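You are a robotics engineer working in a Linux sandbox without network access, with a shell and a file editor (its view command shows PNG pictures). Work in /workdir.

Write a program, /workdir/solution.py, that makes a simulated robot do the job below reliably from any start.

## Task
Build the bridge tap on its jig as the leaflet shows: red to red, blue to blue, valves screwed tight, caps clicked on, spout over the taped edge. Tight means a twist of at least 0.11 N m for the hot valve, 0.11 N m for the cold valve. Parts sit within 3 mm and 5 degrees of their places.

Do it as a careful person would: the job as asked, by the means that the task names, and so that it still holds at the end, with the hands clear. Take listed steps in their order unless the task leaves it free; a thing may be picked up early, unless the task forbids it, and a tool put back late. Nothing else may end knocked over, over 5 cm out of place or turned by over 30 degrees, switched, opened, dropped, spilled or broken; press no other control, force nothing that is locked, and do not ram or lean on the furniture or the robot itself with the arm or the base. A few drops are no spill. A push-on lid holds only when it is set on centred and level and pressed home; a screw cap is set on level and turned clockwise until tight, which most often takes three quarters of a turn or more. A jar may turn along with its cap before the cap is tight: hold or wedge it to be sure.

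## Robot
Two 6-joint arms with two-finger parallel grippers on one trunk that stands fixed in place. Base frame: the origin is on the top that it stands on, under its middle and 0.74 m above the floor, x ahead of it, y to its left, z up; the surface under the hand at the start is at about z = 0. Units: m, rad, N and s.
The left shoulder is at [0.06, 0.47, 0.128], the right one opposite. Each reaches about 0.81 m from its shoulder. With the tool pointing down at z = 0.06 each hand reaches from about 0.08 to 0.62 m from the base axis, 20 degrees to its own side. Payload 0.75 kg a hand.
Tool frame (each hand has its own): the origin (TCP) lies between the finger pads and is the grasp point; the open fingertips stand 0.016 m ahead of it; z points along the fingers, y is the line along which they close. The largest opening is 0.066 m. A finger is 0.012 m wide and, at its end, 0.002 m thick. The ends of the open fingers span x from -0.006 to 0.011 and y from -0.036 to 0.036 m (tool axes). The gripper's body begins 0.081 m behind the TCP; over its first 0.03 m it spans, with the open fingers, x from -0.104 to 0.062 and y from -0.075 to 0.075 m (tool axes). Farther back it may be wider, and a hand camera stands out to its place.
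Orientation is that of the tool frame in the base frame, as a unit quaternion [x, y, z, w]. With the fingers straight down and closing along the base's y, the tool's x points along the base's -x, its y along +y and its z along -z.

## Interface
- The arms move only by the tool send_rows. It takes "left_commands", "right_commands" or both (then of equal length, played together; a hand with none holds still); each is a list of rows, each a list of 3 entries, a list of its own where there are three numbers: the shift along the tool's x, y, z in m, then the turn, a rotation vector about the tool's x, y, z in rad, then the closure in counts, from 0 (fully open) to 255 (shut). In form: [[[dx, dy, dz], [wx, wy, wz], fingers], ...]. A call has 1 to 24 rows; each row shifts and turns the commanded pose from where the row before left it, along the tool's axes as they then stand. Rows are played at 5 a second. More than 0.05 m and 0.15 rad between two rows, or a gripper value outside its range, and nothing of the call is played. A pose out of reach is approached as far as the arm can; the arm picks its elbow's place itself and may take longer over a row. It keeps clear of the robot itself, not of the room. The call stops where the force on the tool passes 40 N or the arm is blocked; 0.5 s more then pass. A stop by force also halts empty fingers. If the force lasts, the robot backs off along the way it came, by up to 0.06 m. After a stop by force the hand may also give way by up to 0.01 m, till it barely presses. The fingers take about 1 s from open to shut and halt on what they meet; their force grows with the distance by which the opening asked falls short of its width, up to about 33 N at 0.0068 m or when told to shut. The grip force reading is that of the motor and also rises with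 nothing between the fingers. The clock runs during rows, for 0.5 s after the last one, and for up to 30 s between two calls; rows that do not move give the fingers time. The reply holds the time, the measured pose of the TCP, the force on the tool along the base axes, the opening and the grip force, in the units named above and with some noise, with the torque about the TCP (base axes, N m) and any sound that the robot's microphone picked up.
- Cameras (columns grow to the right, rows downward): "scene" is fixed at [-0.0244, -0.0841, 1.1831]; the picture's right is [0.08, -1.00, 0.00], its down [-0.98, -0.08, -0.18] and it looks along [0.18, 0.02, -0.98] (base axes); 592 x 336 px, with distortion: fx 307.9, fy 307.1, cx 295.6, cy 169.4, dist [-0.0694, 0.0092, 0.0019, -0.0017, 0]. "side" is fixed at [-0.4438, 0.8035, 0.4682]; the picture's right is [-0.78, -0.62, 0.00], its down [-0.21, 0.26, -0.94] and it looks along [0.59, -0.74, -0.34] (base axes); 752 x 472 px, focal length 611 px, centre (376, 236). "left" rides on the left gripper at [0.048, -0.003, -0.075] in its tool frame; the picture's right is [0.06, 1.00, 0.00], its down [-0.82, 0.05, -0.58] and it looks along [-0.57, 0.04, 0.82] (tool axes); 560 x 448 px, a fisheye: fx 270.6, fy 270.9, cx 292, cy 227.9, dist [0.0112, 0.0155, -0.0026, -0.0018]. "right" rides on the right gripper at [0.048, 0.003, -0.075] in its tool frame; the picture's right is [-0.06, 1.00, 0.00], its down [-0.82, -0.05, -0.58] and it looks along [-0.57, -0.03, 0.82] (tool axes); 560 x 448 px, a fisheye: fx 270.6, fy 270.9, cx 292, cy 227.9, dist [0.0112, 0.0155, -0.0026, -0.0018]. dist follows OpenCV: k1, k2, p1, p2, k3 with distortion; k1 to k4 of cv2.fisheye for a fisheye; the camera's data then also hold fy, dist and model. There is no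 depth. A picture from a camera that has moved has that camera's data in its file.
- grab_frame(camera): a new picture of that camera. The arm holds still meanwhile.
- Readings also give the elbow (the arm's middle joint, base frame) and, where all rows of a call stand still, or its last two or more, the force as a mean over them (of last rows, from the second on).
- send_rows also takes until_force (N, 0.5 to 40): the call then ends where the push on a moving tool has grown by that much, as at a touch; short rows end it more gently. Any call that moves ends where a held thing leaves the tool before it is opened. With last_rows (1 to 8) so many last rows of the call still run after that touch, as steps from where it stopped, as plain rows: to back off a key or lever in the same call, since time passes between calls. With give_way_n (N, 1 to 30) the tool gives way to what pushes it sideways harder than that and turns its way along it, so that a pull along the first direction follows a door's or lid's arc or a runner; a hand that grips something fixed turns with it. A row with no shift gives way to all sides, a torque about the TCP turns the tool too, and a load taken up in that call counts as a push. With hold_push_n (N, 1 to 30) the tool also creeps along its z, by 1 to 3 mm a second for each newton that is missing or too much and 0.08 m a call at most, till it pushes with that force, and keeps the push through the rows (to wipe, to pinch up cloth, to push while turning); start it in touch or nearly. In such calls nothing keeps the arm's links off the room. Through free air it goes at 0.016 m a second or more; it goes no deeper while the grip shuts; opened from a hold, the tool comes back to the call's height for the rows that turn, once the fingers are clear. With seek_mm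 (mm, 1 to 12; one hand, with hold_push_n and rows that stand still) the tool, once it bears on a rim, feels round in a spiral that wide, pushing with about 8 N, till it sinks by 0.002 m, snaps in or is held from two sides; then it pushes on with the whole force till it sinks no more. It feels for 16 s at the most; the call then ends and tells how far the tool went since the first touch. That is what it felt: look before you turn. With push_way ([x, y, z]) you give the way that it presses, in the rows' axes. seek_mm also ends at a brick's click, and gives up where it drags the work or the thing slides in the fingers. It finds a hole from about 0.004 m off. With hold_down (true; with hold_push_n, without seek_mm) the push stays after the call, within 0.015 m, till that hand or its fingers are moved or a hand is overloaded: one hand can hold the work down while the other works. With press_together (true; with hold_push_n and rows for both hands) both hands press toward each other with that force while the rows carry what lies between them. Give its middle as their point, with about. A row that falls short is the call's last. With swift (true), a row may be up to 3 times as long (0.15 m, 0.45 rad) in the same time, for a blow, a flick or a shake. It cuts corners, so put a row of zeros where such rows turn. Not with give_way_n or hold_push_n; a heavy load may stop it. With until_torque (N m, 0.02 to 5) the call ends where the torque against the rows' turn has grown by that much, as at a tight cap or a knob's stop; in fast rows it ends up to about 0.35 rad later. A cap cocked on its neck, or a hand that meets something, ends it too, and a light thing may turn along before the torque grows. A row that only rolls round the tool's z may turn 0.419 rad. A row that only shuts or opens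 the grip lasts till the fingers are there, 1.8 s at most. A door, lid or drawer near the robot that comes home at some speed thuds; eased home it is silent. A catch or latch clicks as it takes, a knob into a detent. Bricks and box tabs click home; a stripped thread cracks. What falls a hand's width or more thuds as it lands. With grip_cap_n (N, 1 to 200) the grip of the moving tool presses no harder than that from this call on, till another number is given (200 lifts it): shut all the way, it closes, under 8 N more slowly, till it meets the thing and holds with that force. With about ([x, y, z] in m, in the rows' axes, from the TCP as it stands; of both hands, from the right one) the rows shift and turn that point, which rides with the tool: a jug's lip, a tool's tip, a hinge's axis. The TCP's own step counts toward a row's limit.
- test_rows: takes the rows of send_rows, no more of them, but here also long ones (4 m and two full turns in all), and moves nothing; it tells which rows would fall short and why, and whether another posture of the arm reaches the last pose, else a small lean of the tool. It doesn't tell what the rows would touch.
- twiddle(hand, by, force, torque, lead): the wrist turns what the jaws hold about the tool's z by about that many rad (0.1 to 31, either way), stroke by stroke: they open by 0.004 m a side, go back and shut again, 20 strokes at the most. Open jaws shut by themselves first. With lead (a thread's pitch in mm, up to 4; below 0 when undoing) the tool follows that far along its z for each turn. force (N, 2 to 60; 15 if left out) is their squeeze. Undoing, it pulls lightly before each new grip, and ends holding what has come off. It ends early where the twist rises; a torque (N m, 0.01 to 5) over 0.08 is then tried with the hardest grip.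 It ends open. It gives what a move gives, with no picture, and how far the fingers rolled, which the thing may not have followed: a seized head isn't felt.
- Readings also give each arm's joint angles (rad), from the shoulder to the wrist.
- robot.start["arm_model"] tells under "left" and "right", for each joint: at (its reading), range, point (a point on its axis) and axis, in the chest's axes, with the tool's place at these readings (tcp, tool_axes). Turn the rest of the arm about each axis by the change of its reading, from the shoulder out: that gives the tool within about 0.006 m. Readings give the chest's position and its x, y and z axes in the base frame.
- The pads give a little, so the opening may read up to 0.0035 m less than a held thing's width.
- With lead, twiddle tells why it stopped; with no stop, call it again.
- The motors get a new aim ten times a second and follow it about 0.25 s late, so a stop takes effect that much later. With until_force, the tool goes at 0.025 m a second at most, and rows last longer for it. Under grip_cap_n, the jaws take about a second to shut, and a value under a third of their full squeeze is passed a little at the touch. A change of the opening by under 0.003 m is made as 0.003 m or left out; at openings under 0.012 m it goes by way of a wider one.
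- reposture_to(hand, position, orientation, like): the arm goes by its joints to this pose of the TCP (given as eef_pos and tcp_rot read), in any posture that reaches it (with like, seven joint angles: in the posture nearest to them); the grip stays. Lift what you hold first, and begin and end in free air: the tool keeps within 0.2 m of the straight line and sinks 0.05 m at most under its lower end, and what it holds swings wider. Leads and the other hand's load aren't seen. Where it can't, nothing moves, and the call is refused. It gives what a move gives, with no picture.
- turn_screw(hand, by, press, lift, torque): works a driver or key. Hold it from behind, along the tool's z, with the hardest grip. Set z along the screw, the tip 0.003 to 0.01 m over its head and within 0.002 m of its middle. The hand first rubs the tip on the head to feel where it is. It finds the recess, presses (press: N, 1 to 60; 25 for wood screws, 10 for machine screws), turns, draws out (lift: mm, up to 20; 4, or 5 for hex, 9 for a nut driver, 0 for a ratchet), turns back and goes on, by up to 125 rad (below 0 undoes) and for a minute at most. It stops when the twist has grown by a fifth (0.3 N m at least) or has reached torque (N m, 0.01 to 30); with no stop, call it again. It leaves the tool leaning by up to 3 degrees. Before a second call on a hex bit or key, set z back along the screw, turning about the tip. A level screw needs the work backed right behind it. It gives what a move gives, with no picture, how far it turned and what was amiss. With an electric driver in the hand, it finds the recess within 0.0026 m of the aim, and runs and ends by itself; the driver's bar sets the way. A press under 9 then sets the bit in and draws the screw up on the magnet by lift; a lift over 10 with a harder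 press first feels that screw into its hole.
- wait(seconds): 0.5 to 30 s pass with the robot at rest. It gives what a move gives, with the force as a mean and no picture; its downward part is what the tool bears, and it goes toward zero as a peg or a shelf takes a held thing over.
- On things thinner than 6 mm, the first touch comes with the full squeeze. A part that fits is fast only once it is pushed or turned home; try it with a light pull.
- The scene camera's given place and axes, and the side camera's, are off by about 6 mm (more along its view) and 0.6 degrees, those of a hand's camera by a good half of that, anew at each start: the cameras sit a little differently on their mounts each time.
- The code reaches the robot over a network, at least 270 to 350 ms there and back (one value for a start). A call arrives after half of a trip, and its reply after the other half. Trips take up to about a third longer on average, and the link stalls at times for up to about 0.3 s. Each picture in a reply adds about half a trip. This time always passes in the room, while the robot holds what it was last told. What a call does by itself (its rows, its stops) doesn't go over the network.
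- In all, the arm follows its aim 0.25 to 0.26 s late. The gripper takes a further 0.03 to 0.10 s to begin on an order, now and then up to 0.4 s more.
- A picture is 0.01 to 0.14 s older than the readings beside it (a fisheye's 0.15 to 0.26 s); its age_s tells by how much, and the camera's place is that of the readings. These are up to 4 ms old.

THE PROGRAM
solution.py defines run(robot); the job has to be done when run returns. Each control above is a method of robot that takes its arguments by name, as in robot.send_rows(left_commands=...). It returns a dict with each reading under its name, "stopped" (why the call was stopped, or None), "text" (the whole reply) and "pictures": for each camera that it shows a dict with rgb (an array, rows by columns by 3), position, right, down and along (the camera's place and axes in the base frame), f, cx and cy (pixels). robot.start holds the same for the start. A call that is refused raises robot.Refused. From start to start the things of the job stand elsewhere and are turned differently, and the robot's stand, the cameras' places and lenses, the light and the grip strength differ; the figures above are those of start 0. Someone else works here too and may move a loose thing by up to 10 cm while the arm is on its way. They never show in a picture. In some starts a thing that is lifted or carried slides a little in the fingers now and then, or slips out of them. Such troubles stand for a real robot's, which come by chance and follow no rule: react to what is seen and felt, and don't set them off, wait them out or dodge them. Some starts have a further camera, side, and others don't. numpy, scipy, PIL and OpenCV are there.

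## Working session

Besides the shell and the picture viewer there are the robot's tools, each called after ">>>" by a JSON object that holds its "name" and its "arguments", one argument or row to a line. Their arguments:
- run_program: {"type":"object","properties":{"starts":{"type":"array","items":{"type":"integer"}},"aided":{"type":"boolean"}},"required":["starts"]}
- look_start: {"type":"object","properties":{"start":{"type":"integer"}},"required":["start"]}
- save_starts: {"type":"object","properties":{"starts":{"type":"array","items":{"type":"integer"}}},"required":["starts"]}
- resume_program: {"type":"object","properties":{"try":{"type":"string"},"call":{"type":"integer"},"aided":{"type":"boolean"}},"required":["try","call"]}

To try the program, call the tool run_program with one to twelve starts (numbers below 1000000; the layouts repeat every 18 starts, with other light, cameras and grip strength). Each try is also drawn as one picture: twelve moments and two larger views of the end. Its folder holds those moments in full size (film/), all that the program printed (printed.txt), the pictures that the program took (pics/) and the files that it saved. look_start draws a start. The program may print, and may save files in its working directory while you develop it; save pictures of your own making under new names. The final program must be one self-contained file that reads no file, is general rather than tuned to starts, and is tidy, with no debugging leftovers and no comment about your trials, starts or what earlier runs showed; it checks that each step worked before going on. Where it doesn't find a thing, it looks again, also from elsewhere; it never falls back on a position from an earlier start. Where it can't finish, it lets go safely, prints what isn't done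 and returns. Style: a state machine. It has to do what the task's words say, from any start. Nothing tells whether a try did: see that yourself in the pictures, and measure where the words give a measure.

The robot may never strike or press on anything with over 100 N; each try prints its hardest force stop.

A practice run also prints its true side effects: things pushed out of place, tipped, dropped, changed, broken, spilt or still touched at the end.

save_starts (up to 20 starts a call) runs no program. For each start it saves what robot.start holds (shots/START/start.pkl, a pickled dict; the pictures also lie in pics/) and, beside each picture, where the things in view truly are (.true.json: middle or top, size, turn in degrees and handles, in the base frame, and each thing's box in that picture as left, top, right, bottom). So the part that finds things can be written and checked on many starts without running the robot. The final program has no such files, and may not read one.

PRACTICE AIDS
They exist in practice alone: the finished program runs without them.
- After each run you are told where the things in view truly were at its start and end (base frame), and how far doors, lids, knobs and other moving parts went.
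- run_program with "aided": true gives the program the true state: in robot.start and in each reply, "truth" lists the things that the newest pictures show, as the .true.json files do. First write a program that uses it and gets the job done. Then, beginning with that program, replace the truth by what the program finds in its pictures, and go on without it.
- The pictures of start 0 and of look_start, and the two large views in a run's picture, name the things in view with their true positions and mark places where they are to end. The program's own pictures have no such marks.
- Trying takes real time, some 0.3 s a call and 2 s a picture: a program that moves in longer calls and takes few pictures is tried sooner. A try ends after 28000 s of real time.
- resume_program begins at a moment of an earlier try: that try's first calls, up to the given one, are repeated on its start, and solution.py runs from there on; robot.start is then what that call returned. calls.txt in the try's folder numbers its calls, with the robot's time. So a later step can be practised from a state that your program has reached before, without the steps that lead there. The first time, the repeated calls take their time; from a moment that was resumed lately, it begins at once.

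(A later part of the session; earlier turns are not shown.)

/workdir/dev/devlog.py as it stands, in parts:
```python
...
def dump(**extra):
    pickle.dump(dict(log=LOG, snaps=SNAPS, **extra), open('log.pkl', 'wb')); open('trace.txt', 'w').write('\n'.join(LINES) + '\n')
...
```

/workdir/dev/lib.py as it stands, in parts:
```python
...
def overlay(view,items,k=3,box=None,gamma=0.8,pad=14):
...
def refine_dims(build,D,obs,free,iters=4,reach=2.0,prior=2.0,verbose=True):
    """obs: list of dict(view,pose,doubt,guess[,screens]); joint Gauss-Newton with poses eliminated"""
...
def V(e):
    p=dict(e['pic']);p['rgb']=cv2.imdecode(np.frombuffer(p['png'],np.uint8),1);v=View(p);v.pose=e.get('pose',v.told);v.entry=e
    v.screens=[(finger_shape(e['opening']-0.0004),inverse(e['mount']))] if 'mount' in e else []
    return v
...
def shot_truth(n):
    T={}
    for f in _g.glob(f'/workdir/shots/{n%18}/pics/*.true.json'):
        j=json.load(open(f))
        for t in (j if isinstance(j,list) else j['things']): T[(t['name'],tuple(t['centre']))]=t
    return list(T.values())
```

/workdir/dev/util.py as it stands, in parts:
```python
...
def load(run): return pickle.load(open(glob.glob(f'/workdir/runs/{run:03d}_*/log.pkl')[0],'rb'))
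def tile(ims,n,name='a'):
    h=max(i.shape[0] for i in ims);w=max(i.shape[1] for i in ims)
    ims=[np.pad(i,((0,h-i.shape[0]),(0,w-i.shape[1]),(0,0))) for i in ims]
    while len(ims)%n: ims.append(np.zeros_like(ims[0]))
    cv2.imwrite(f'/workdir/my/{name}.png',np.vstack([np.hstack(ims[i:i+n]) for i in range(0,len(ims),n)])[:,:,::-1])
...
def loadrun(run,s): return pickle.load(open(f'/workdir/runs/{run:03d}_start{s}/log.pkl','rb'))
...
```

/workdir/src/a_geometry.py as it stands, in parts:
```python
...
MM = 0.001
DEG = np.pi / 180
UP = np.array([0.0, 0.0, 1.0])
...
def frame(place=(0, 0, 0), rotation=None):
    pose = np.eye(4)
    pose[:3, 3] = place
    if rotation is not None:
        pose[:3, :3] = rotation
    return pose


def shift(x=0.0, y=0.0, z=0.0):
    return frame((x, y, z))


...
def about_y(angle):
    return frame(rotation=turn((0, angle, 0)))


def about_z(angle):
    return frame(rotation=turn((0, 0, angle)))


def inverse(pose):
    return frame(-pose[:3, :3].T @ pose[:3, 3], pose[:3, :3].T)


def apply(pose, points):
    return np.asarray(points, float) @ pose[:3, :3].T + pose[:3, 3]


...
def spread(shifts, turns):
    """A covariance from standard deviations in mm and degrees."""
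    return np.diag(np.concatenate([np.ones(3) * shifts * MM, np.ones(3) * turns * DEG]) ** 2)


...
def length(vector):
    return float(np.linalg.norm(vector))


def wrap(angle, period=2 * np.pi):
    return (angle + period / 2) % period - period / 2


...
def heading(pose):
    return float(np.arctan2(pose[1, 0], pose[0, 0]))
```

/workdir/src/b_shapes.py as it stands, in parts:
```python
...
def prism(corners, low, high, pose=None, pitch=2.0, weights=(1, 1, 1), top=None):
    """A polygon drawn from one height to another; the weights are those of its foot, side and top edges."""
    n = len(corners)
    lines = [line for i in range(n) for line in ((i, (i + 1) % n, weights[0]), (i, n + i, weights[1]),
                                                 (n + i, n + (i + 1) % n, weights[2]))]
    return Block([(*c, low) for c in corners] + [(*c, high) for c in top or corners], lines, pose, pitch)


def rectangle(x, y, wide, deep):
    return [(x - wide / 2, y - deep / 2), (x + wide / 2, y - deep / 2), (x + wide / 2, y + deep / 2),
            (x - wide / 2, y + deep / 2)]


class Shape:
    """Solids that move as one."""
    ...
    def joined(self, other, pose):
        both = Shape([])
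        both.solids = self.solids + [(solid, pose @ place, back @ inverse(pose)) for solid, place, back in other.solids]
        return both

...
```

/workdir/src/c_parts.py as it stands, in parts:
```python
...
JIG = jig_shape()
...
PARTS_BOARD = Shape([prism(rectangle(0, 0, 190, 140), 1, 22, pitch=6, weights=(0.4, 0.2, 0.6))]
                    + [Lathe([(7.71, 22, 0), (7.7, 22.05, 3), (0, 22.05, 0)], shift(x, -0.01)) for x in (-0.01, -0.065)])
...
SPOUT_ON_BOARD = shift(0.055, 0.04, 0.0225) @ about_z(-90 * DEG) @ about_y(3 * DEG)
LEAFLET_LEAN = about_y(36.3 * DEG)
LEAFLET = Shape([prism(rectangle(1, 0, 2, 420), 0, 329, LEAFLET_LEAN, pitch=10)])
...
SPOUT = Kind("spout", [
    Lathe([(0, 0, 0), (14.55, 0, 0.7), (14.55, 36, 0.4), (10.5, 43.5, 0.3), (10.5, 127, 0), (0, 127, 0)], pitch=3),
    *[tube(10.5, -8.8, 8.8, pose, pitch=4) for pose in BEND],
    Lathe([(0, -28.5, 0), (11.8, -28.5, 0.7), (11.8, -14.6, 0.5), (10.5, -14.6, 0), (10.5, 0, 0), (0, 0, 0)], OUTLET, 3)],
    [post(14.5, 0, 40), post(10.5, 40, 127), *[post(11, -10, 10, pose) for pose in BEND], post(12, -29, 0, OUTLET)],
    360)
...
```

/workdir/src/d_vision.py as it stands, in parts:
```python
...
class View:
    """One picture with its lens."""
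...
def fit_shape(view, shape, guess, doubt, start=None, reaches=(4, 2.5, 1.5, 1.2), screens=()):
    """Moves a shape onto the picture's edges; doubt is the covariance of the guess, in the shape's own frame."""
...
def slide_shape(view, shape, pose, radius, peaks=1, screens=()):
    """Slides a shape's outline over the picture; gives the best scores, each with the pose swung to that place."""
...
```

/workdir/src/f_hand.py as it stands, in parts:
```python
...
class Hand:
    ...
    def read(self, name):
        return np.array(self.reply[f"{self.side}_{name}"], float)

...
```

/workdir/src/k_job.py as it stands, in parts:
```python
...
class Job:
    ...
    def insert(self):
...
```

View /workdir/my/a.png

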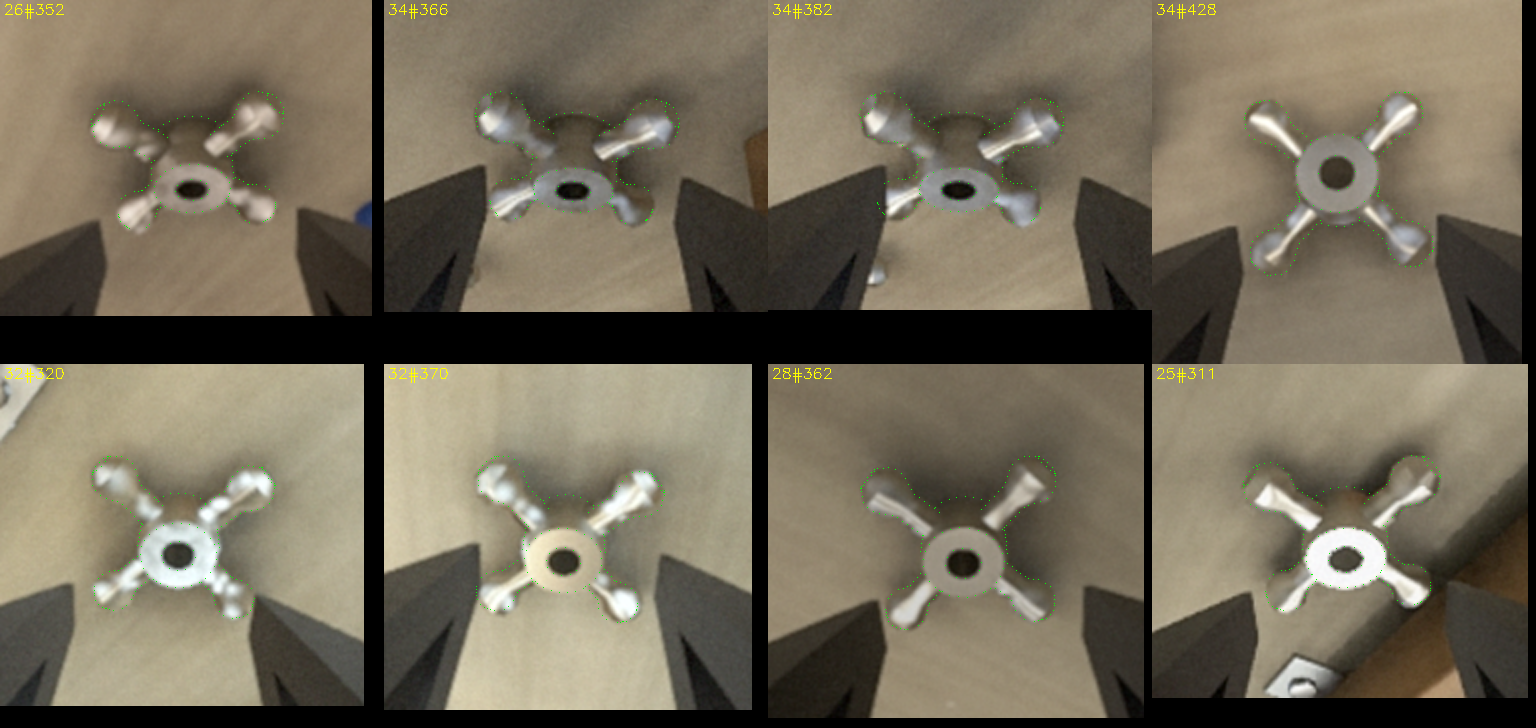

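```bash
cd /workdir && cat > dev/calls.py <<'E'
import sys; sys.path.insert(0,'/workdir/dev')
from util import *
run,s,a,b=map(int,sys.argv[1:5]);name=sys.argv[5] if len(sys.argv)>5 else None
L=loadrun(run,s)['log'];last={}
for e in L:
    T=[t for t in e['truth'] or [] if name and name in t['name']]
    if a<=e['n']<=b:
        ts=[(*[round(c*1e3) for c in t['centre']],t['yaw'],t['tilt']) for t in T]
        if e['kind']=='pic': print(e['n'],'pic',e['cam'],ts);continue
        kw=e['kw'];h='left' if 'left_commands' in kw else 'right';r=e['r'];rows=kw.get(h+'_commands',[[0,0,0]])
        print(e['n'],e['tag'][:6],h[0],len(rows),'c',rows[-1][2],[round(x*1e3,1) for x in r[h+'_eef_pos']],'F',r[h+'_contact_force'],'w',round(r[h+'_grip_width']*1e3,1),r[h+'_gripper_force'],r.get('heard') or '',(r['stopped'] or '')[:60],ts)
E
python3 dev/calls.py 12 34 366 420 handle | cut -c 1-200 | grep -v -E "search|approa|pic (scene|right)"
```

```text
366 pic left [(242, -272, 8, -128.0, 0), (248, -178, 8, 80.0, 0)]
367 grasp: l 4 c 116 [238.6, -174.0, 34.4] F [-1.2, 7.0, -0.3] w 36.1 0.1   [(242, -272, 8, -128.0, 0), (248, -178, 8, 80.0, 0)]
368 grasp: l 4 c 116 [237.6, -176.0, 37.9] F [0.9, -7.1, -0.2] w 36.1 0.0   [(242, -272, 8, -128.0, 0), (248, -178, 8, 80.0, 0)]
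369 grasp: l 3 c 116 [235.5, -174.1, 37.0] F [0.9, -3.2, -0.4] w 36.1 0.0   [(242, -272, 8, -128.0, 0), (248, -178, 8, 80.0, 0)]
370 grasp: l 5 c 116 [241.3, -183.5, 22.0] F [0.8, -4.8, 0.6] w 36.1 0.1   [(242, -272, 8, -128.0, 0), (248, -178, 8, 80.0, 0)]
371 grasp: l 1 c 255 [241.5, -183.9, 25.6] F [-0.2, 2.6, -0.3] w 20.0 31.4   [(242, -272, 8, -128.0, 0), (250, -179, 8, 80.0, 0)]
372 grasp: l 4 c 255 [241.5, -183.5, 71.2] F [0.6, 0.6, -2.2] w 0.0 25.4  stopped in row 4 (left hand): the held thing left the tool;  [(242, -272, 8, -128.0, 0), (245, -184, 8, 79.0, 0)]
373 recove l 1 c 116 [241.6, -183.4, 71.4] F [-0.2, -0.3, -0.2] w 36.0 0.1   [(242, -272, 8, -128.0, 0), (245, -184, 8, 79.0, 0)]
374 recove l 6 c 116 [229.4, -163.1, 104.3] F [2.3, -7.9, 0.4] w 36.0 0.1   [(242, -272, 8, -128.0, 0), (245, -184, 8, 79.0, 0)]
375 pic left [(242, -272, 8, -128.0, 0), (245, -184, 8, 79.0, 0)]
382 pic left [(242, -272, 8, -128.0, 0), (245, -184, 8, 79.0, 0)]
383 grasp: l 4 c 116 [233.1, -179.6, 32.1] F [-0.1, 3.4, 1.4] w 36.0 0.1   [(242, -272, 8, -128.0, 0), (247, -188, 9, 82.0, 3)]
384 grasp: l 3 c 116 [233.8, -182.2, 37.5] F [0.5, -4.9, -1.0] w 36.0 0.1   [(242, -272, 8, -128.0, 0), (248, -188, 8, 84.0, 0)]
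385 grasp: l 3 c 116 [232.8, -180.1, 36.6] F [-0.2, -6.1, -1.2] w 36.0 0.0   [(242, -272, 8, -128.0, 0), (248, -188, 8, 84.0, 0)]
386 grasp: l 5 c 116 [236.1, -191.4, 30.1] F [-2.4, 8.7, 2.7] w 36.1 0.1   [(242, -272, 8, -128.0, 0), (251, -194, 10, 91.0, 15)]
387 grasp: l 5 c 116 [236.3, -192.3, 29.5] F [-0.4, -4.5, 10.1] w 36.4 1.7   [(242, -272, 8, -128.0, 0), (252, -195, 11, 92.0, 19)]
388 grasp: l 4 c 116 [236.7, -190.1, 30.4] F [-0.6, -6.9, 11.6] w 36.1 0.2   [(242, -272, 8, -128.0, 0), (252, -193, 10, 92.0, 11)]
389 grasp: l 5 c 116 [236.9, -188.6, 30.2] F [-2.3, 5.7, 7.4] w 36.1 0.7   [(242, -272, 8, -128.0, 0), (253, -192, 10, 92.0, 12)]
390 grasp: l 1 c 255 [238.0, -186.6, 21.9] F [-0.4, -1.8, 4.1] w 9.5 31.9   [(242, -272, 8, -128.0, 0), (260, -198, 10, 128.0, 13)]
391 recove l 1 c 116 [242.8, -184.3, 19.9] F [-0.4, 1.0, 8.5] w 35.1 0.1   [(242, -272, 8, -128.0, 0), (259, -200, 8, 126.0, 0)]
392 recove l 6 c 116 [227.6, -160.8, 44.7] F [0.4, -2.3, -1.2] w 35.5 0.0   [(242, -272, 8, -128.0, 0), (259, -200, 8, 126.0, 0)]
393 pic left [(242, -272, 8, -128.0, 0), (259, -200, 8, 126.0, 0)]
400 grasp: r 4 c 116 [278.2, -207.7, 31.7] F [0.5, 0.4, 1.5] w 36.1 0.1   [(242, -272, 8, -128.0, 0), (259, -200, 8, 126.0, 0)]
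401 grasp: r 3 c 116 [277.2, -206.9, 32.3] F [0.3, 0.6, 0.2] w 36.1 0.0   [(242, -272, 8, -128.0, 0), (259, -200, 8, 126.0, 0)]
402 grasp: r 5 c 116 [267.8, -205.5, 16.9] F [0.1, -0.9, 0.7] w 36.1 0.0   [(242, -272, 8, -128.0, 0), (259, -200, 8, 126.0, 0)]
403 grasp: r 1 c 255 [267.5, -205.4, 17.2] F [3.6, 1.2, 4.6] w 26.7 32.2   [(242, -272, 8, -128.0, 0), (260, -199, 8, 126.0, 0)]
404 recove r 1 c 116 [267.3, -205.3, 16.9] F [0.8, 0.3, 0.2] w 36.7 0.1   [(242, -272, 8, -128.0, 0), (260, -199, 8, 126.0, 0)]
405 recove r 6 c 116 [291.6, -207.9, 57.8] F [1.8, 0.4, -1.0] w 36.7 0.0   [(242, -272, 8, -128.0, 0), (260, -199, 8, 126.0, 0)]
413 grasp: r 5 c 116 [251.3, -191.5, 38.9] F [-0.5, -0.4, 1.2] w 36.7 0.1   [(242, -272, 8, -128.0, 0), (260, -199, 8, 126.0, 0)]
414 grasp: r 4 c 116 [247.7, -189.1, 39.1] F [1.7, -1.4, 0.8] w 36.7 0.0   [(242, -272, 8, -128.0, 0), (260, -199, 8, 126.0, 0)]
415 grasp: r 3 c 116 [248.4, -187.9, 39.9] F [1.2, 0.1, 1.1] w 36.7 0.0   [(242, -272, 8, -128.0, 0), (260, -199, 8, 126.0, 0)]
416 grasp: r 5 c 116 [257.0, -191.7, 23.5] F [-1.1, -1.3, 1.2] w 35.7 1.7   [(242, -272, 8, -128.0, 0), (258, -199, 8, 125.0, 0)]
417 grasp: r 3 c 116 [257.8, -190.4, 23.5] F [-0.1, 0.3, 1.1] w 36.7 0.0   [(242, -272, 8, -128.0, 0), (258, -199, 8, 125.0, 0)]
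418 grasp: r 1 c 255 [258.1, -190.2, 24.1] F [-1.2, -2.6, 2.6] w 26.8 32.4   [(242, -272, 8, -128.0, 0), (258, -197, 8, 126.0, 0)]
419 recove r 1 c 116 [258.1, -190.2, 24.1] F [-0.1, -0.4, 0.9] w 35.7 0.1   [(242, -272, 8, -128.0, 0), (258, -197, 8, 126.0, 0)]
420 recove r 6 c 116 [237.9, -184.8, 65.1] F [0.5, -0.3, -1.4] w 35.7 0.0   [(242, -272, 8, -128.0, 0), (258, -197, 8, 126.0, 0)]
```

```bash
cd /workdir && python3 - <<'E'
import sys; sys.path.insert(0,'/workdir/dev')
from lib import *
L=loadrun(12,26)['log']
ims=[V(e).rgb for e in L if e['kind']=='pic' and e['tag'].startswith('survey')]
sc=[V(e).rgb for e in L if e['kind']=='pic' and e['cam']=='scene'][:1]
print(len(ims),[e['n'] for e in L if e['kind']=='pic' and e['tag'].startswith('survey')])
tile(ims+[sc[0][:,16:576]],3)
E
```

```text
8 [41, 43, 45, 47, 51, 53, 55, 57]
```

View /workdir/my/a.png

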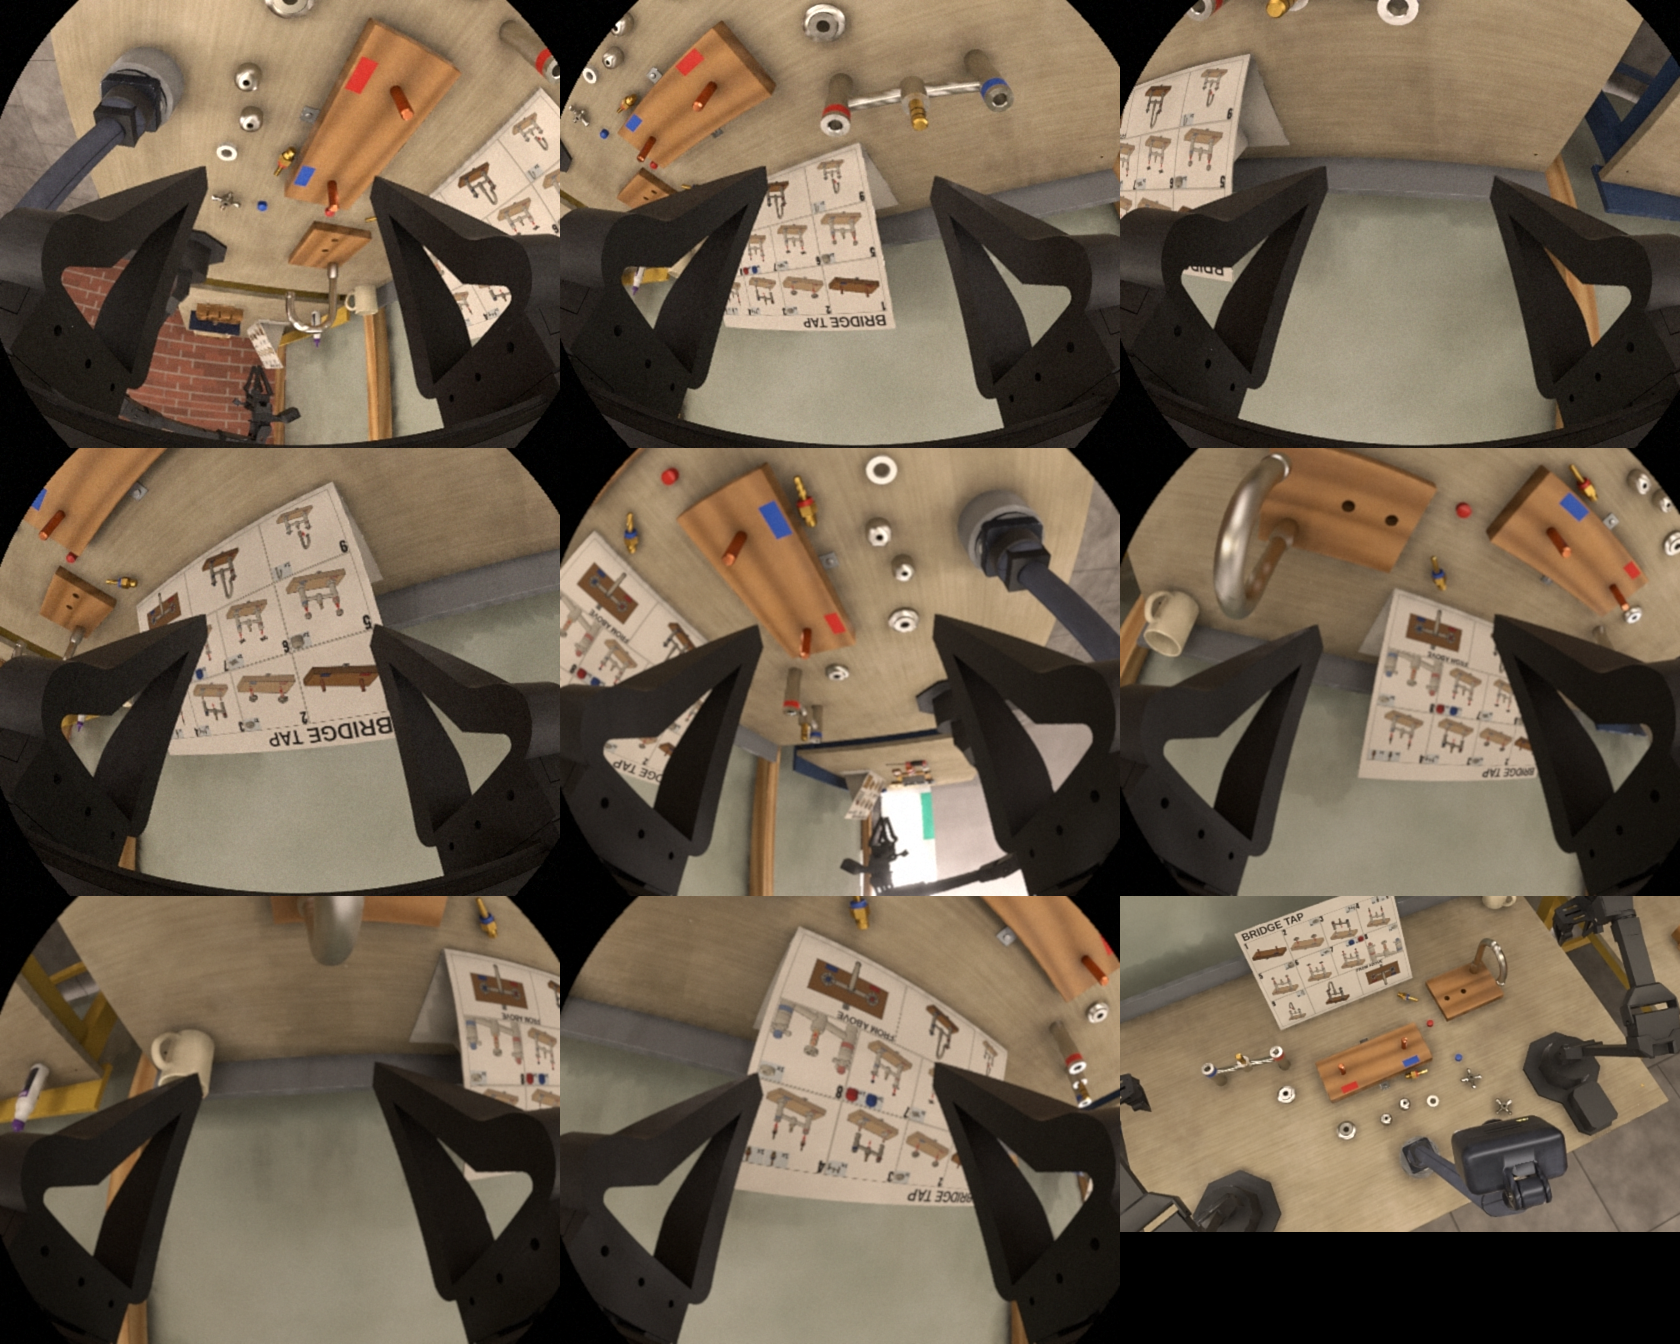

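```bash
cd /workdir && grep -B3 -A8 "TROUBLE the valve shroud" runs/012_start28/trace.txt | cut -c 1-220; grep -B8 -A22 "entered withdraw" runs/012_start*/trace.txt | cut -c 24-230; grep -h -A9 "insert:index cap" runs/012_start{25,27,28}/trace.txt | grep -E "hold_push|foot-seat|insert:" | cut -c 1-200
```

```text
  left tilt 20f price 1.4 final True w 32+15
[270 t=562] approach:valve shroud (red)
  #275 fit valve shroud 0.13 n=26 sur=2.4 d=[-18.7  -5.8   0. ] r=[ 0. -0.  0.]
  TROUBLE the valve shroud is not where it was
[277 t=578] search:valve shroud (red)
  SEARCH [('valve shroud', [0.165, 0.036, 0.012], [0.0, 0.023], 16.0, 0), ('valve shroud', [0.307, 0.421, 0.012], [0.0, 0.023], -169.0, 0)]
[280 t=582] plan:valve shroud (red)
  left tilt 0 price 0.3 final True w 32+15
[280 t=582] approach:valve shroud (red)
  #283 fit valve shroud 0.74 n=50 sur=0.6 d=[ 3.9 -1.9 -0.2] r=[-0. -0. -0.]
[283 t=588] grasp:valve shroud (red)
  settle 1x [-0.9  1.1 -0.1] [-0.8  0.3  0.1] [-0.1  0.1 -0.1]
txt-  width 17.7 F [-0.8  0.  -3. ]
txt-[399 t=873] align:index cap (red)
txt-  #400 fit index cap 0.80 n=51 sur=0.8 d=[ 0.  -0.8  0.3] r=[ 0.6 -0.2 -0.1]
txt-  #400 fit assembly 0.48 n=439 sur=0.9 d=[-0.3  0.2  0.1] r=[ 0.1 -0.1 -0. ]
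txt-  settle 6x [1.2 0.4 2.5] [-0.1  0.2  0.3] [ 0.1 -0.1  0.8]
txt-[407 t=884] enter:index cap (red)
txt-  settle 1x [-0.1  0.2 11.3] [0.2 1.  6.1] [ 0.3 -0.1  0.8]
txt-  settle 1x [0.2 1.  5.1] [-1.   0.4  4.1] [0.2 0.3 0.6]
txt:  entered withdraw depth 1.9
txt-[410 t=890] align:index cap (red)
txt-  #411 fit index cap 0.85 n=51 sur=0.1 d=[ 0.  -0.1  0. ] r=[-0.1  0.2 -0.1]
txt-  #411 fit assembly 0.52 n=416 sur=1.0 d=[-0.2 -0.3  0.6] r=[ 0. -0.  0.]
txt-  settle 6x [1.5 0.7 7. ] [-0.3 -0.1  4. ] [ 0.1  0.  -0.1]
txt-[418 t=902] enter:index cap (red)
txt-  settle 1x [-0.3 -0.1 15. ] [0.4 1.  2.2] [0.1 0.1 0.3]
txt-  entered insert depth 4.8
txt-[419 t=904] insert:index cap (red)
txt-  #420 {'hold_push_n': 10} [] F=[2.8, 5.0, 8.7] w=0.0177 z=0.2049
txt-  #421 {'hold_push_n': 18} [] F=[0.5, -1.1, 17.6] w=0.0177 z=0.2044
txt-  #422 {'hold_push_n': 27} ['heard: snap'] F=[0.9, -1.7, 27.3] w=0.0177 z=0.2023
txt-  #423 fit index cap 0.83 n=51 sur=1.5 d=[-0.8 -1.7  1.5] r=[-5.8  2.4  0.4]
txt-  foot-seat [0.6 0.4 0.8] lean 0.5
txt-[425 t=916] check:index cap (red)
txt-  #426 fit assembly 0.58 n=561 sur=0.3 d=[ 0.1 -0.1  0.1] r=[ 0. -0. -0.]
txt-  #426 fit index cap 0.83 n=63 sur=0.3 d=[-0.  -0.   0.4] r=[ 0.1 -0.4  0. ]
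txt-  #426 fit index cap 0.30 n=62 sur=0.1 d=[-0.   0.  -0.1] r=[-0. -0.  0.]
txt-  TRUTH red index cap [340.  90. 187.] [0.18, 0.194] yaw -91.0 tilt 0 seen [ 0.  -0.   0.4  0.4  0.1  0. ]
txt-[426 t=916] plan:index cap (blue)
txt-  right tilt 10 price 0.2 final True w 19+15
txt-[426 t=916] approach:index cap (blue)
txt-  #429 fit index cap 0.92 n=68 sur=0.5 d=[-3.5 -0.9  0.1] r=[ 0. -0.  0.]
[396 t=864] insert:index cap (red)
  foot-seat [-1.1 -1.7  2.1] lean 0.4
[420 t=912] insert:index cap (blue)
  #421 {'hold_push_n': 10} [] F=[-0.9, -2.3, 11.1] w=0.0174 z=0.2026
  #422 {'hold_push_n': 18} ['heard: snap'] F=[-1.9, -5.1, 19.9] w=0.0174 z=0.2017
  foot-seat [-0.5 -1.2  2.6] lean 1.2
[419 t=904] insert:index cap (red)
  #420 {'hold_push_n': 10} [] F=[2.8, 5.0, 8.7] w=0.0177 z=0.2049
  #421 {'hold_push_n': 18} [] F=[0.5, -1.1, 17.6] w=0.0177 z=0.2044
  #422 {'hold_push_n': 27} ['heard: snap'] F=[0.9, -1.7, 27.3] w=0.0177 z=0.2023
  foot-seat [0.6 0.4 0.8] lean 0.5
[441 t=944] insert:index cap (blue)
  #442 {'hold_push_n': 10} [] F=[1.2, 0.8, 11.3] w=0.0177 z=0.2009
  #443 {'hold_push_n': 18} [] F=[-1.2, -1.7, 19.9] w=0.0177 z=0.2007
  #444 {'hold_push_n': 27} ['heard: snap'] F=[-2.4, -3.1, 30.1] w=0.0177 z=0.1981
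  foot-seat [0.3 0.2 0.4] lean 1.6
[456 t=972] insert:index cap (red)
  #457 {'hold_push_n': 10} [] F=[2.0, -3.0, 12.7] w=0.018 z=0.2001
  #458 {'hold_push_n': 18} [] F=[0.8, -1.5, 19.4] w=0.018 z=0.1999
  #459 {'hold_push_n': 27} ['heard: snap'] F=[-0.5, 0.6, 29.7] w=0.018 z=0.1968
  foot-seat [-0.3  0.4  1.5] lean 0.8
[478 t=1020] insert:index cap (blue)
  #479 {'hold_push_n': 10} [] F=[-0.5, 0.3, 11.3] w=0.0176 z=0.2008
  #480 {'hold_push_n': 18} ['heard: snap'] F=[-1.1, -3.5, 17.9] w=0.0173 z=0.1997
  foot-seat [0.6 0.3 0.4] lean 0.9
```

```bash
cd /workdir && cat > dev/t20.py <<'E'
import sys,re,glob; import numpy as np
run=int(sys.argv[1])
for f in sorted(glob.glob(f'/workdir/runs/{run:03d}_*/trace.txt')):
    L=open(f).read().split('\n');side=None;R={}
    for i,l in enumerate(L):
        m=re.match(r'  (left|right) tilt',l)
        if m: side=m[1]
        if re.match(r'\[.*\] (grasp|align)',l):
            k=l.split('] ')[1][:5]
            s=next((x for x in L[i+1:i+5] if x.startswith('  settle')),None)
            if s: R.setdefault((side,k),[]).append([float(v) for v in re.findall(r'\[([^\]]*)\]',s)[0].split()])
    print(f[-17:-10],' | '.join('%s %s n%d z %.1f±%.1f xy %.1f'%(k[0][0],k[1],len(v),np.mean(np.array(v)[:,2]),np.std(np.array(v)[:,2]),np.sqrt(np.mean(np.array(v)[:,:2]**2))) for k,v in sorted(R.items())))
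E
python3 dev/t20.py 12
```

```text
start21 l align n3 z 1.0±1.4 xy 1.6 | l grasp n3 z -0.6±0.1 xy 1.0
start23 l align n4 z 1.1±2.4 xy 1.0 | l grasp n1 z -1.6±0.0 xy 0.3
start25 l align n6 z -0.9±3.8 xy 0.9 | l grasp n6 z -1.0±2.2 xy 1.2 | r align n8 z 2.2±2.2 xy 0.9 | r grasp n7 z 0.4±2.4 xy 1.3
start26 l align n4 z 0.5±1.3 xy 1.4 | l grasp n6 z -1.1±2.4 xy 1.2 | r align n3 z 0.5±1.0 xy 0.9 | r grasp n3 z -3.5±1.7 xy 1.7
start27 l align n5 z -0.9±3.2 xy 0.5 | l grasp n5 z -2.7±2.1 xy 1.0 | r align n9 z 2.2±2.6 xy 1.2 | r grasp n9 z -1.8±2.9 xy 1.4
start28 l align n7 z 0.4±1.9 xy 0.8 | l grasp n7 z -2.3±4.7 xy 1.3 | r align n6 z 1.2±1.9 xy 1.1 | r grasp n7 z -2.3±1.8 xy 1.7
start32 l align n6 z 0.5±3.1 xy 1.1 | l grasp n6 z 0.1±2.3 xy 1.2 | r align n2 z 2.1±0.8 xy 1.5 | r grasp n2 z -1.9±2.6 xy 1.1
start34 l align n5 z -1.7±3.1 xy 1.1 | l grasp n6 z -2.9±3.1 xy 1.5 | r align n3 z 1.2±1.9 xy 0.8 | r grasp n6 z -1.7±1.2 xy 1.5
```

```bash
cd /workdir && python3 - <<'E'
import sys; sys.path.insert(0,'/workdir/dev')
from lib import *
S=[]
for f in sorted(_g.glob('/workdir/runs/0[01][289]_*/log.pkl')) if (_g:=__import__('glob')) else []:
    D=pickle.load(open(f,'rb'))
    if not isinstance(D,dict) or 'log' not in D: continue
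    e=[e for e in D['log'] if e.get('kind')=='pic' and e['cam']=='scene']
    if e: S.append((int(f.split('start')[1].split('/')[0]),e[0]))
pickle.dump(S,open('/workdir/dev/scenes.pkl','wb'));print([(s,np.round(e['pic']['position'],2).tolist(),e['pic']['f']) for s,e in S])
tile([V(e).rgb for s,e in S[-12:]],3)
E
```

```text
[(0, [-0.02, -0.08, 1.18], 307.9), (12, [0.04, 0.08, 1.21], 326.6), (13, [-0.03, 0.0, 1.08], 409.1), (17, [-0.27, -0.19, 1.44], 377.1), (3, [-0.06, 0.32, 1.12], 353.7), (6, [0.05, -0.2, 1.13], 341.0), (0, [-0.02, -0.08, 1.18], 307.9), (1, [-0.11, 0.27, 1.19], 365.9), (2, [0.24, -0.03, 1.15], 250.6), (4, [-0.04, 0.07, 1.13], 360.3), (21, [-0.06, -0.16, 1.12], 326.1), (23, [0.05, -0.17, 1.18], 254.2), (25, [-0.09, 0.04, 1.18], 345.4), (26, [-0.14, 0.12, 1.12], 427.3), (27, [0.06, 0.03, 1.24], 387.6), (28, [0.01, 0.02, 1.13], 314.1), (32, [0.05, -0.04, 1.09], 339.1), (34, [0.63, -0.11, 1.05], 402.6)]
```

View /workdir/my/a.png

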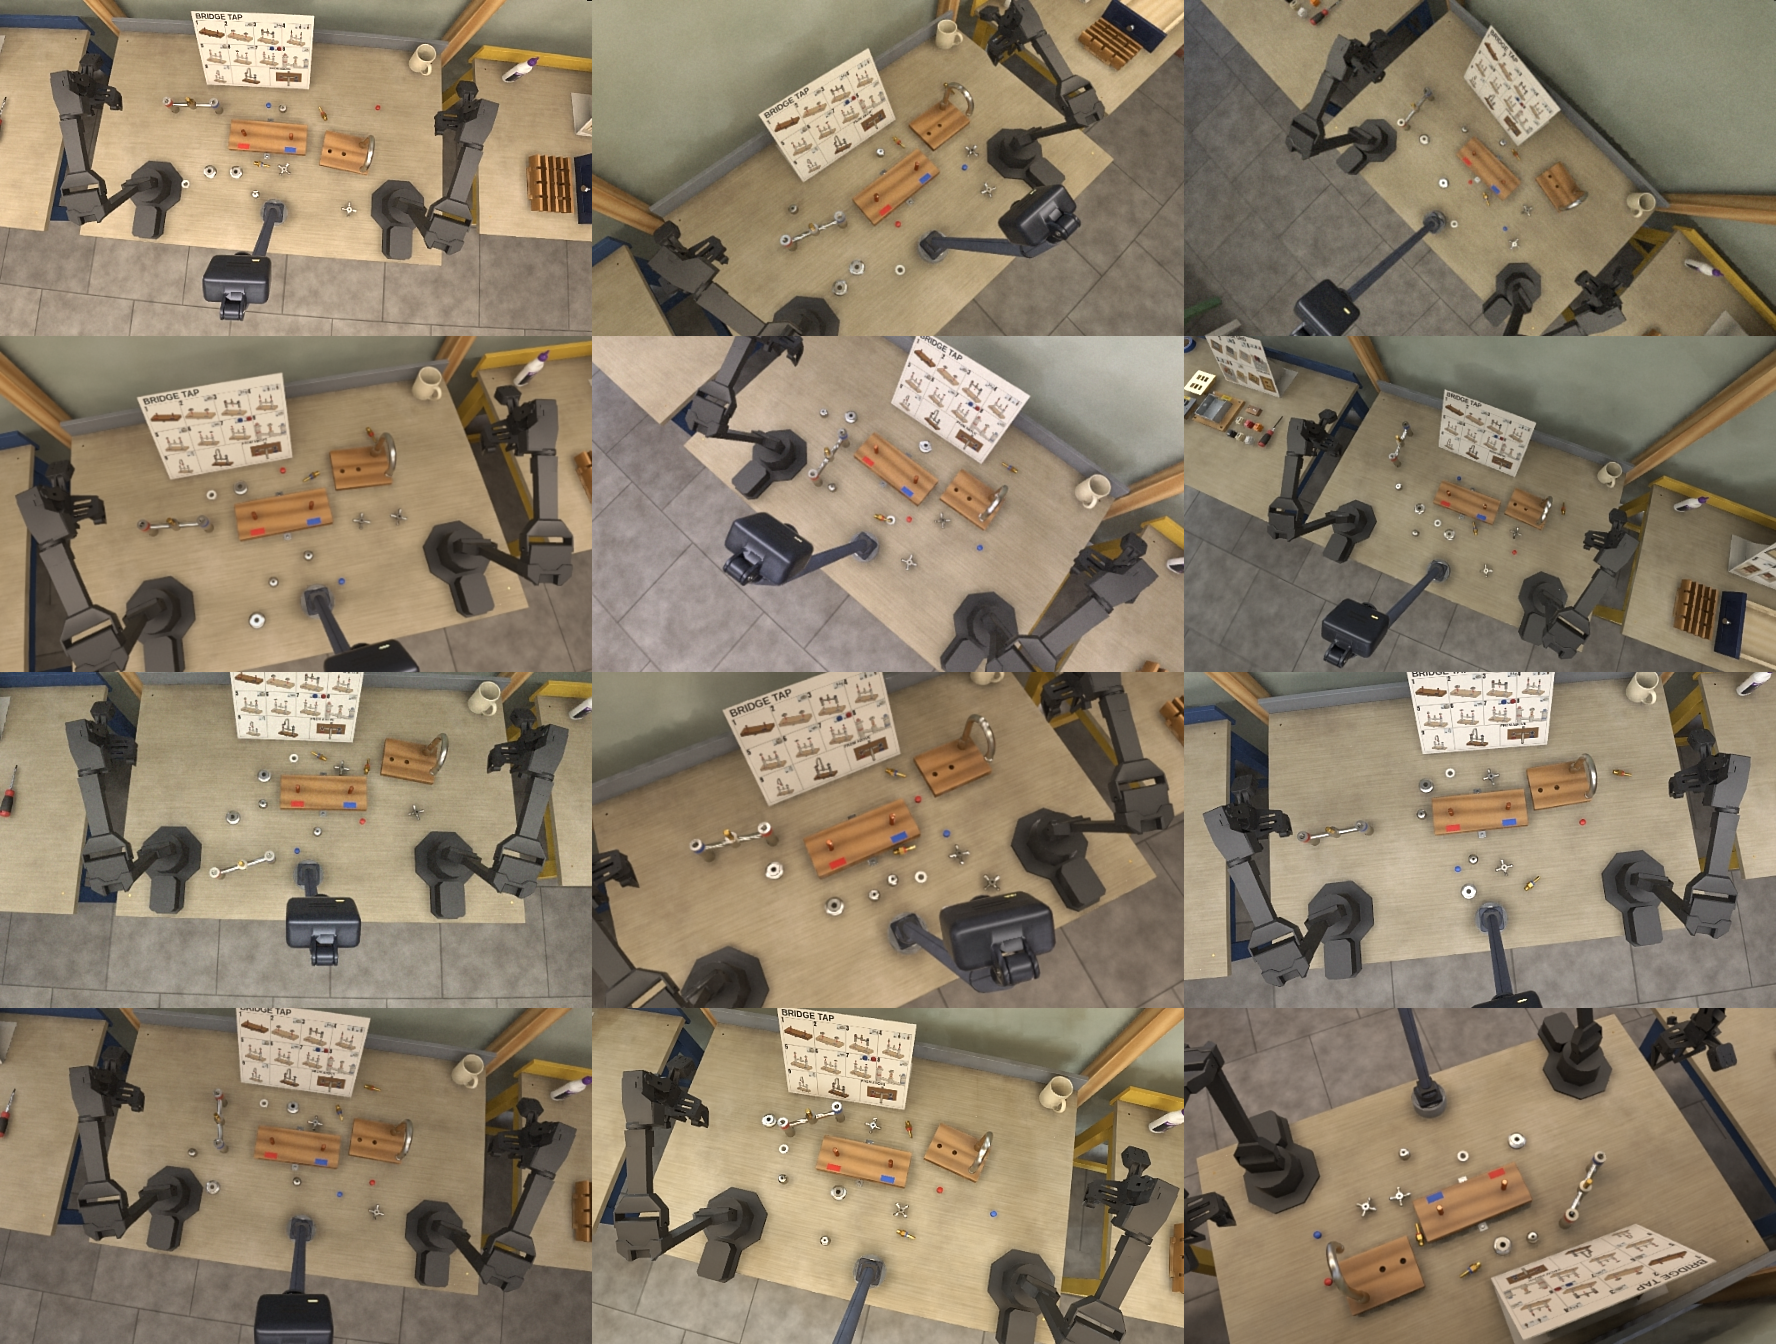

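```bash
cd /workdir && cat > src/j_find.py <<'E'


# ---------------------------------------------------------------- finding things whose place is not known

def grid(xs, ys, pitch):
    return np.array([(x, y, 0.0) for x in np.arange(xs[0], xs[1] + MM, pitch) for y in np.arange(ys[0], ys[1] + MM, pitch)])


def scan(view, shape, poses, middle, reach, screens=()):
    """Slides a shape over its level from each pose (base frame), by up to the reach; gives scores with poses, best first."""
    back, eye, hits = inverse(view.pose), view.pose[:3, 3], []
    for pose in poses:
        old = apply(pose, middle) - eye
        for score, swung in slide_shape(view, shape, back @ pose, reach * view.focal[0] / length(old), 1, screens):
            new = apply(view.pose @ swung, middle) - eye
            hits.append((score, frame(new * old[2] / new[2] - old) @ pose))
    return sorted(hits, key=lambda hit: -hit[0])


def find_furniture(view, shape, middle, spots, yaws):
    """The pose of a large thing that stands on the table, and how well it fits."""
    poses = [frame(spot) @ about_z(yaw * DEG) for spot in spots for yaw in yaws]
    near = [pose @ about_z(yaw * DEG) for _, pose in scan(view, shape, poses, middle, 0.09)[:8] for yaw in (-4, -2, 0, 2, 4)]
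    fits = [fit_shape(view, shape, inverse(view.pose) @ pose, spread([20, 20, 10], [0.7, 0.7, 4]))
            for _, pose in scan(view, shape, near, middle, 0.025)[:6]]
    fit = max(fits, key=lambda fit: fit.score * min(fit.count / 100, 1))
    pose = view.pose @ fit.pose
    return shift(*pose[:2, 3]) @ about_z(heading(pose)), fit.score
E
cat > dev/t21.py <<'E'
import sys; sys.path.insert(0,'/workdir/dev')
from lib import *
JIGS={}
S=pickle.load(open('/workdir/dev/scenes.pkl','rb'))
BS=PARTS_BOARD.joined(SPOUT.shape,SPOUT_ON_BOARD)
for s,e in S[int(sys.argv[1])::2]:
    v=V(e);T={t['name']:t for t in shot_truth(s)};out=[];t0=time.time()
    p,sc=find_furniture(v,JIG,UP*0.03,grid((0.2,0.4),(-0.15,0.15),0.15),range(-16,17,8));out.append('jig %.0f %.0f %.0f (%.2f)'%(*p[:2,3]*1e3,heading(p)/DEG,sc))
    p,sc=find_furniture(v,BS,UP*0.03,grid((0.2,0.5),(-0.45,0.45),0.15),range(0,360,9));t=T['parts board']
    out.append('board %.0f %.0f %.0f (%.2f)'%(*(p[:2,3]-t['centre'][:2])*1e3,wrap(heading(p)-t['yaw']*DEG)/DEG,sc))
    p,sc=find_furniture(v,LEAFLET,apply(LEAFLET_LEAN,UP*0.16),grid((0.4,0.55),(-0.3,0.3),0.15),range(-12,13,6));t=T['leaflet']
    F=shift(*t['centre'][:2])@about_z(t['yaw']*DEG+np.pi/2)@shift(-0.097)
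    out.append('leaflet %.0f %.0f %.0f (%.2f)'%(*(p[:2,3]-F[:2,3])*1e3,wrap(heading(p)-heading(F))/DEG,sc))
    print(s,*out,'%.1fs'%(time.time()-t0))
E
export OMP_NUM_THREADS=1 OPENBLAS_NUM_THREADS=1; python3 dev/t21.py 0 > /tmp/a & python3 dev/t21.py 1; wait; cat /tmp/a
```

```text
0 jig 307 53 0 (0.88) board 19 2 -1 (0.75) leaflet 19 4 -0 (0.77) 5.3s
13 jig 331 13 0 (0.88) board -7 13 -0 (0.86) leaflet -6 13 1 (0.88) 5.4s
3 jig 302 92 -0 (0.85) board 14 -11 -1 (0.83) leaflet -27 -9 1 (0.73) 5.0s
0 jig 307 53 0 (0.88) board 19 2 -1 (0.75) leaflet 19 4 -0 (0.78) 4.7s
2 jig 337 6 0 (0.80) board -2 7 -1 (0.66) leaflet -13 -9 9 (0.56) 4.9s
21 jig 295 102 0 (0.85) board 6 2 -0 (0.75) leaflet -35 1 0 (0.70) 5.0s
25 jig 311 -51 -0 (0.87) board 23 -4 -1 (0.81) leaflet 30 4 -0 (0.81) 4.8s
27 jig 342 -1 -0 (0.89) board 2 -2 -1 (0.76) leaflet -1 -1 -1 (0.86) 5.2s
32 jig 359 105 -0 (0.87) board 19 5 -0 (0.84) leaflet 20 6 -1 (0.83) 5.4sTraceback (most recent call last):
  File "/workdir/dev/t21.py", line 11, in <module>
    p,sc=find_furniture(v,LEAFLET,apply(LEAFLET_LEAN,UP*0.16),grid((0.4,0.55),(-0.3,0.3),0.15),range(-12,13,6));t=T['leaflet']
                                                                                                                  ~^^^^^^^^^^^
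KeyError: 'leaflet'
```

```bash
cd /workdir && cat > dev/t21.py <<'E'
import sys; sys.path.insert(0,'/workdir/dev')
from lib import *
S=pickle.load(open('/workdir/dev/scenes.pkl','rb'));ims=[]
for s,e in S:
    p=dict(e['pic']);rgb=cv2.imdecode(np.frombuffer(p['png'],np.uint8),1)
    p['rgb']=cv2.morphologyEx(rgb,cv2.MORPH_CLOSE,cv2.getStructuringElement(cv2.MORPH_ELLIPSE,(int(sys.argv[1]),)*2));v=View(p)
    T={t['name']:t for t in shot_truth(s)};out=[];t0=time.time()
    j,sc=find_furniture(V(e),JIG,UP*0.03,grid((0.3,0.3),(0,0),0.15),range(-8,9,8));J=np.round(j[:2,3]/0.05-[0.8,0])*0.05+[0.04,0];off=j[:2,3]-J
    p,sc=find_furniture(v,LEAFLET,apply(LEAFLET_LEAN,UP*0.16),grid((0.4,0.55),(-0.3,0.3),0.15),range(-12,13,6));t=T.get('leaflet')
    if t is None: continue
    F=shift(*t['centre'][:2])@about_z(t['yaw']*DEG+np.pi/2)@shift(-0.097)
    print(s,'leaflet %.0f %.0f %.0f (%.2f)'%(*(p[:2,3]-F[:2,3]-off)*1e3,wrap(heading(p)-heading(F))/DEG,sc),end='; ')
    if s in(21,3,2,25): ims.append(overlay(v,[(LEAFLET,inverse(v.pose)@p)],2.5))
tile(ims,4)
E
python3 dev/t21.py 7
```

```text
0 leaflet 0 1 0 (0.75); 13 leaflet 0 1 1 (0.81); 17 leaflet -34 0 -1 (0.71); 3 leaflet -38 -1 1 (0.70); 6 leaflet -35 2 -0 (0.69); 0 leaflet 0 1 0 (0.75); 2 leaflet -2 -0 1 (0.56); 4 leaflet -40 1 0 (0.64); 21 leaflet -39 -1 0 (0.68); 23 leaflet -35 0 -1 (0.74); 25 leaflet 1 -1 -0 (0.76); 27 leaflet -2 -0 -1 (0.84); 28 leaflet -0 -1 1 (0.77); 32 leaflet 1 0 -0 (0.74); 34 leaflet 10 0 3 (0.59); 
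```

View /workdir/my/a.png

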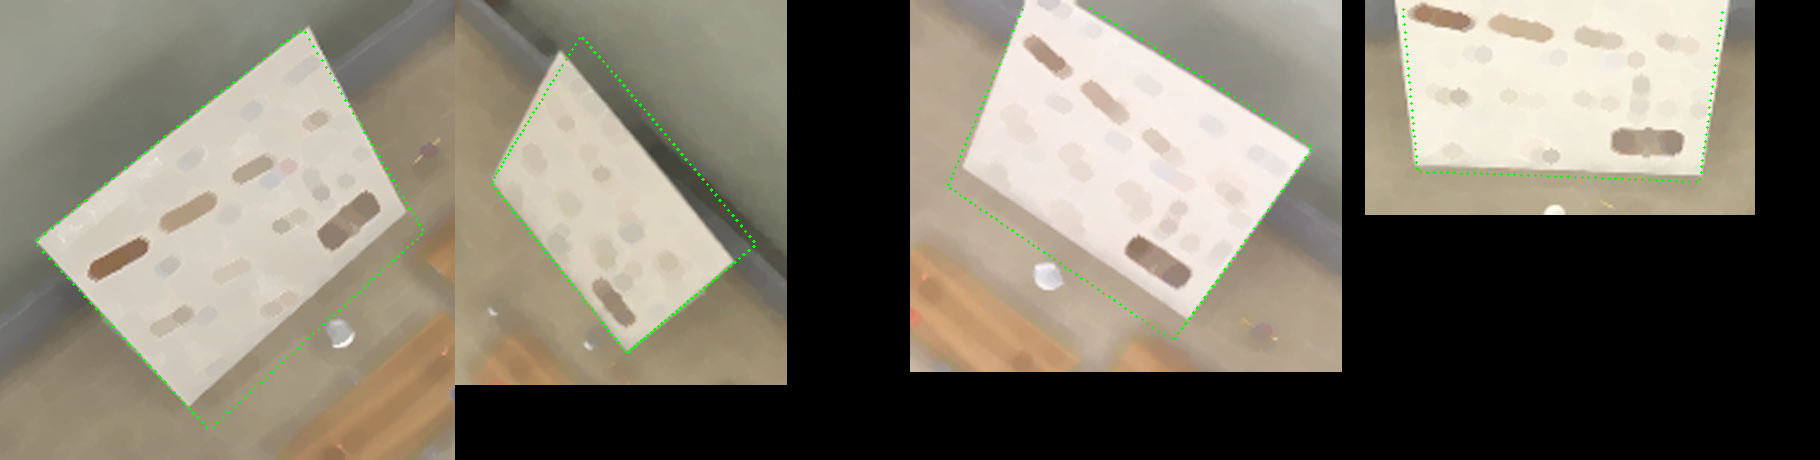

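```bash
cd /workdir && cat > dev/t22.py <<'E'
import sys; sys.path.insert(0,'/workdir/dev')
from lib import *
S=pickle.load(open('/workdir/dev/scenes.pkl','rb'));obs=[]
for s,e in S:
    v=V(e);T={t['name']:t for t in shot_truth(s)};t=T.get('leaflet')
    if t is None: continue
    j,sc=find_furniture(v,JIG,UP*0.03,grid((0.3,0.3),(0,0),0.15),range(-8,9,8));J=np.round(j[:2,3]/0.05-[0.8,0])*0.05+[0.04,0];off=j[:2,3]-J
    F=shift(*(t['centre'][:2]+off))@about_z(t['yaw']*DEG+np.pi/2)
    g=inverse(v.pose)@F;obs.append(dict(view=v,pose=g,guess=g,doubt=spread([4,4,6],[0.6,0.6,0.7])))
print(t)
def build(D): return Shape([prism(rectangle(0.2,0,0.4,D[2]),0,D[0],shift(-D[3]*MM)@about_y(D[1]*DEG),pitch=10)])
D=[297,27,420,97]
for reach in (8,5,3,2): D=refine_dims(build,D,obs,[0,1,2,3],iters=3,reach=reach,prior=15,verbose=reach==2)
print([round(o['fit'].score,2) for o in obs])
E
python3 dev/t22.py
```

```text
{'name': 'leaflet', 'centre': [0.65, 0.172, 0.133], 'size': [0.42, 0.193, 0.265], 'yaw': -93.0, 'tilt': 0, 'foot_top_z': [0.0, 0.265], 'box': [195, 276, 503, 488]}
[302.59, 29.91, 424.21, 94.15] score 0.955
[302.55, 29.91, 424.22, 94.12] score 0.955
[302.57, 29.91, 424.21, 94.13] score 0.956
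 sd [0.84, 0.33, 0.71, 1.22]
[0.97, 0.65, 0.98, 0.99, 0.99, 0.97, 0.97, 0.98, 0.99, 0.98, 0.97, 0.97, 0.98, 0.97, 0.96]
```

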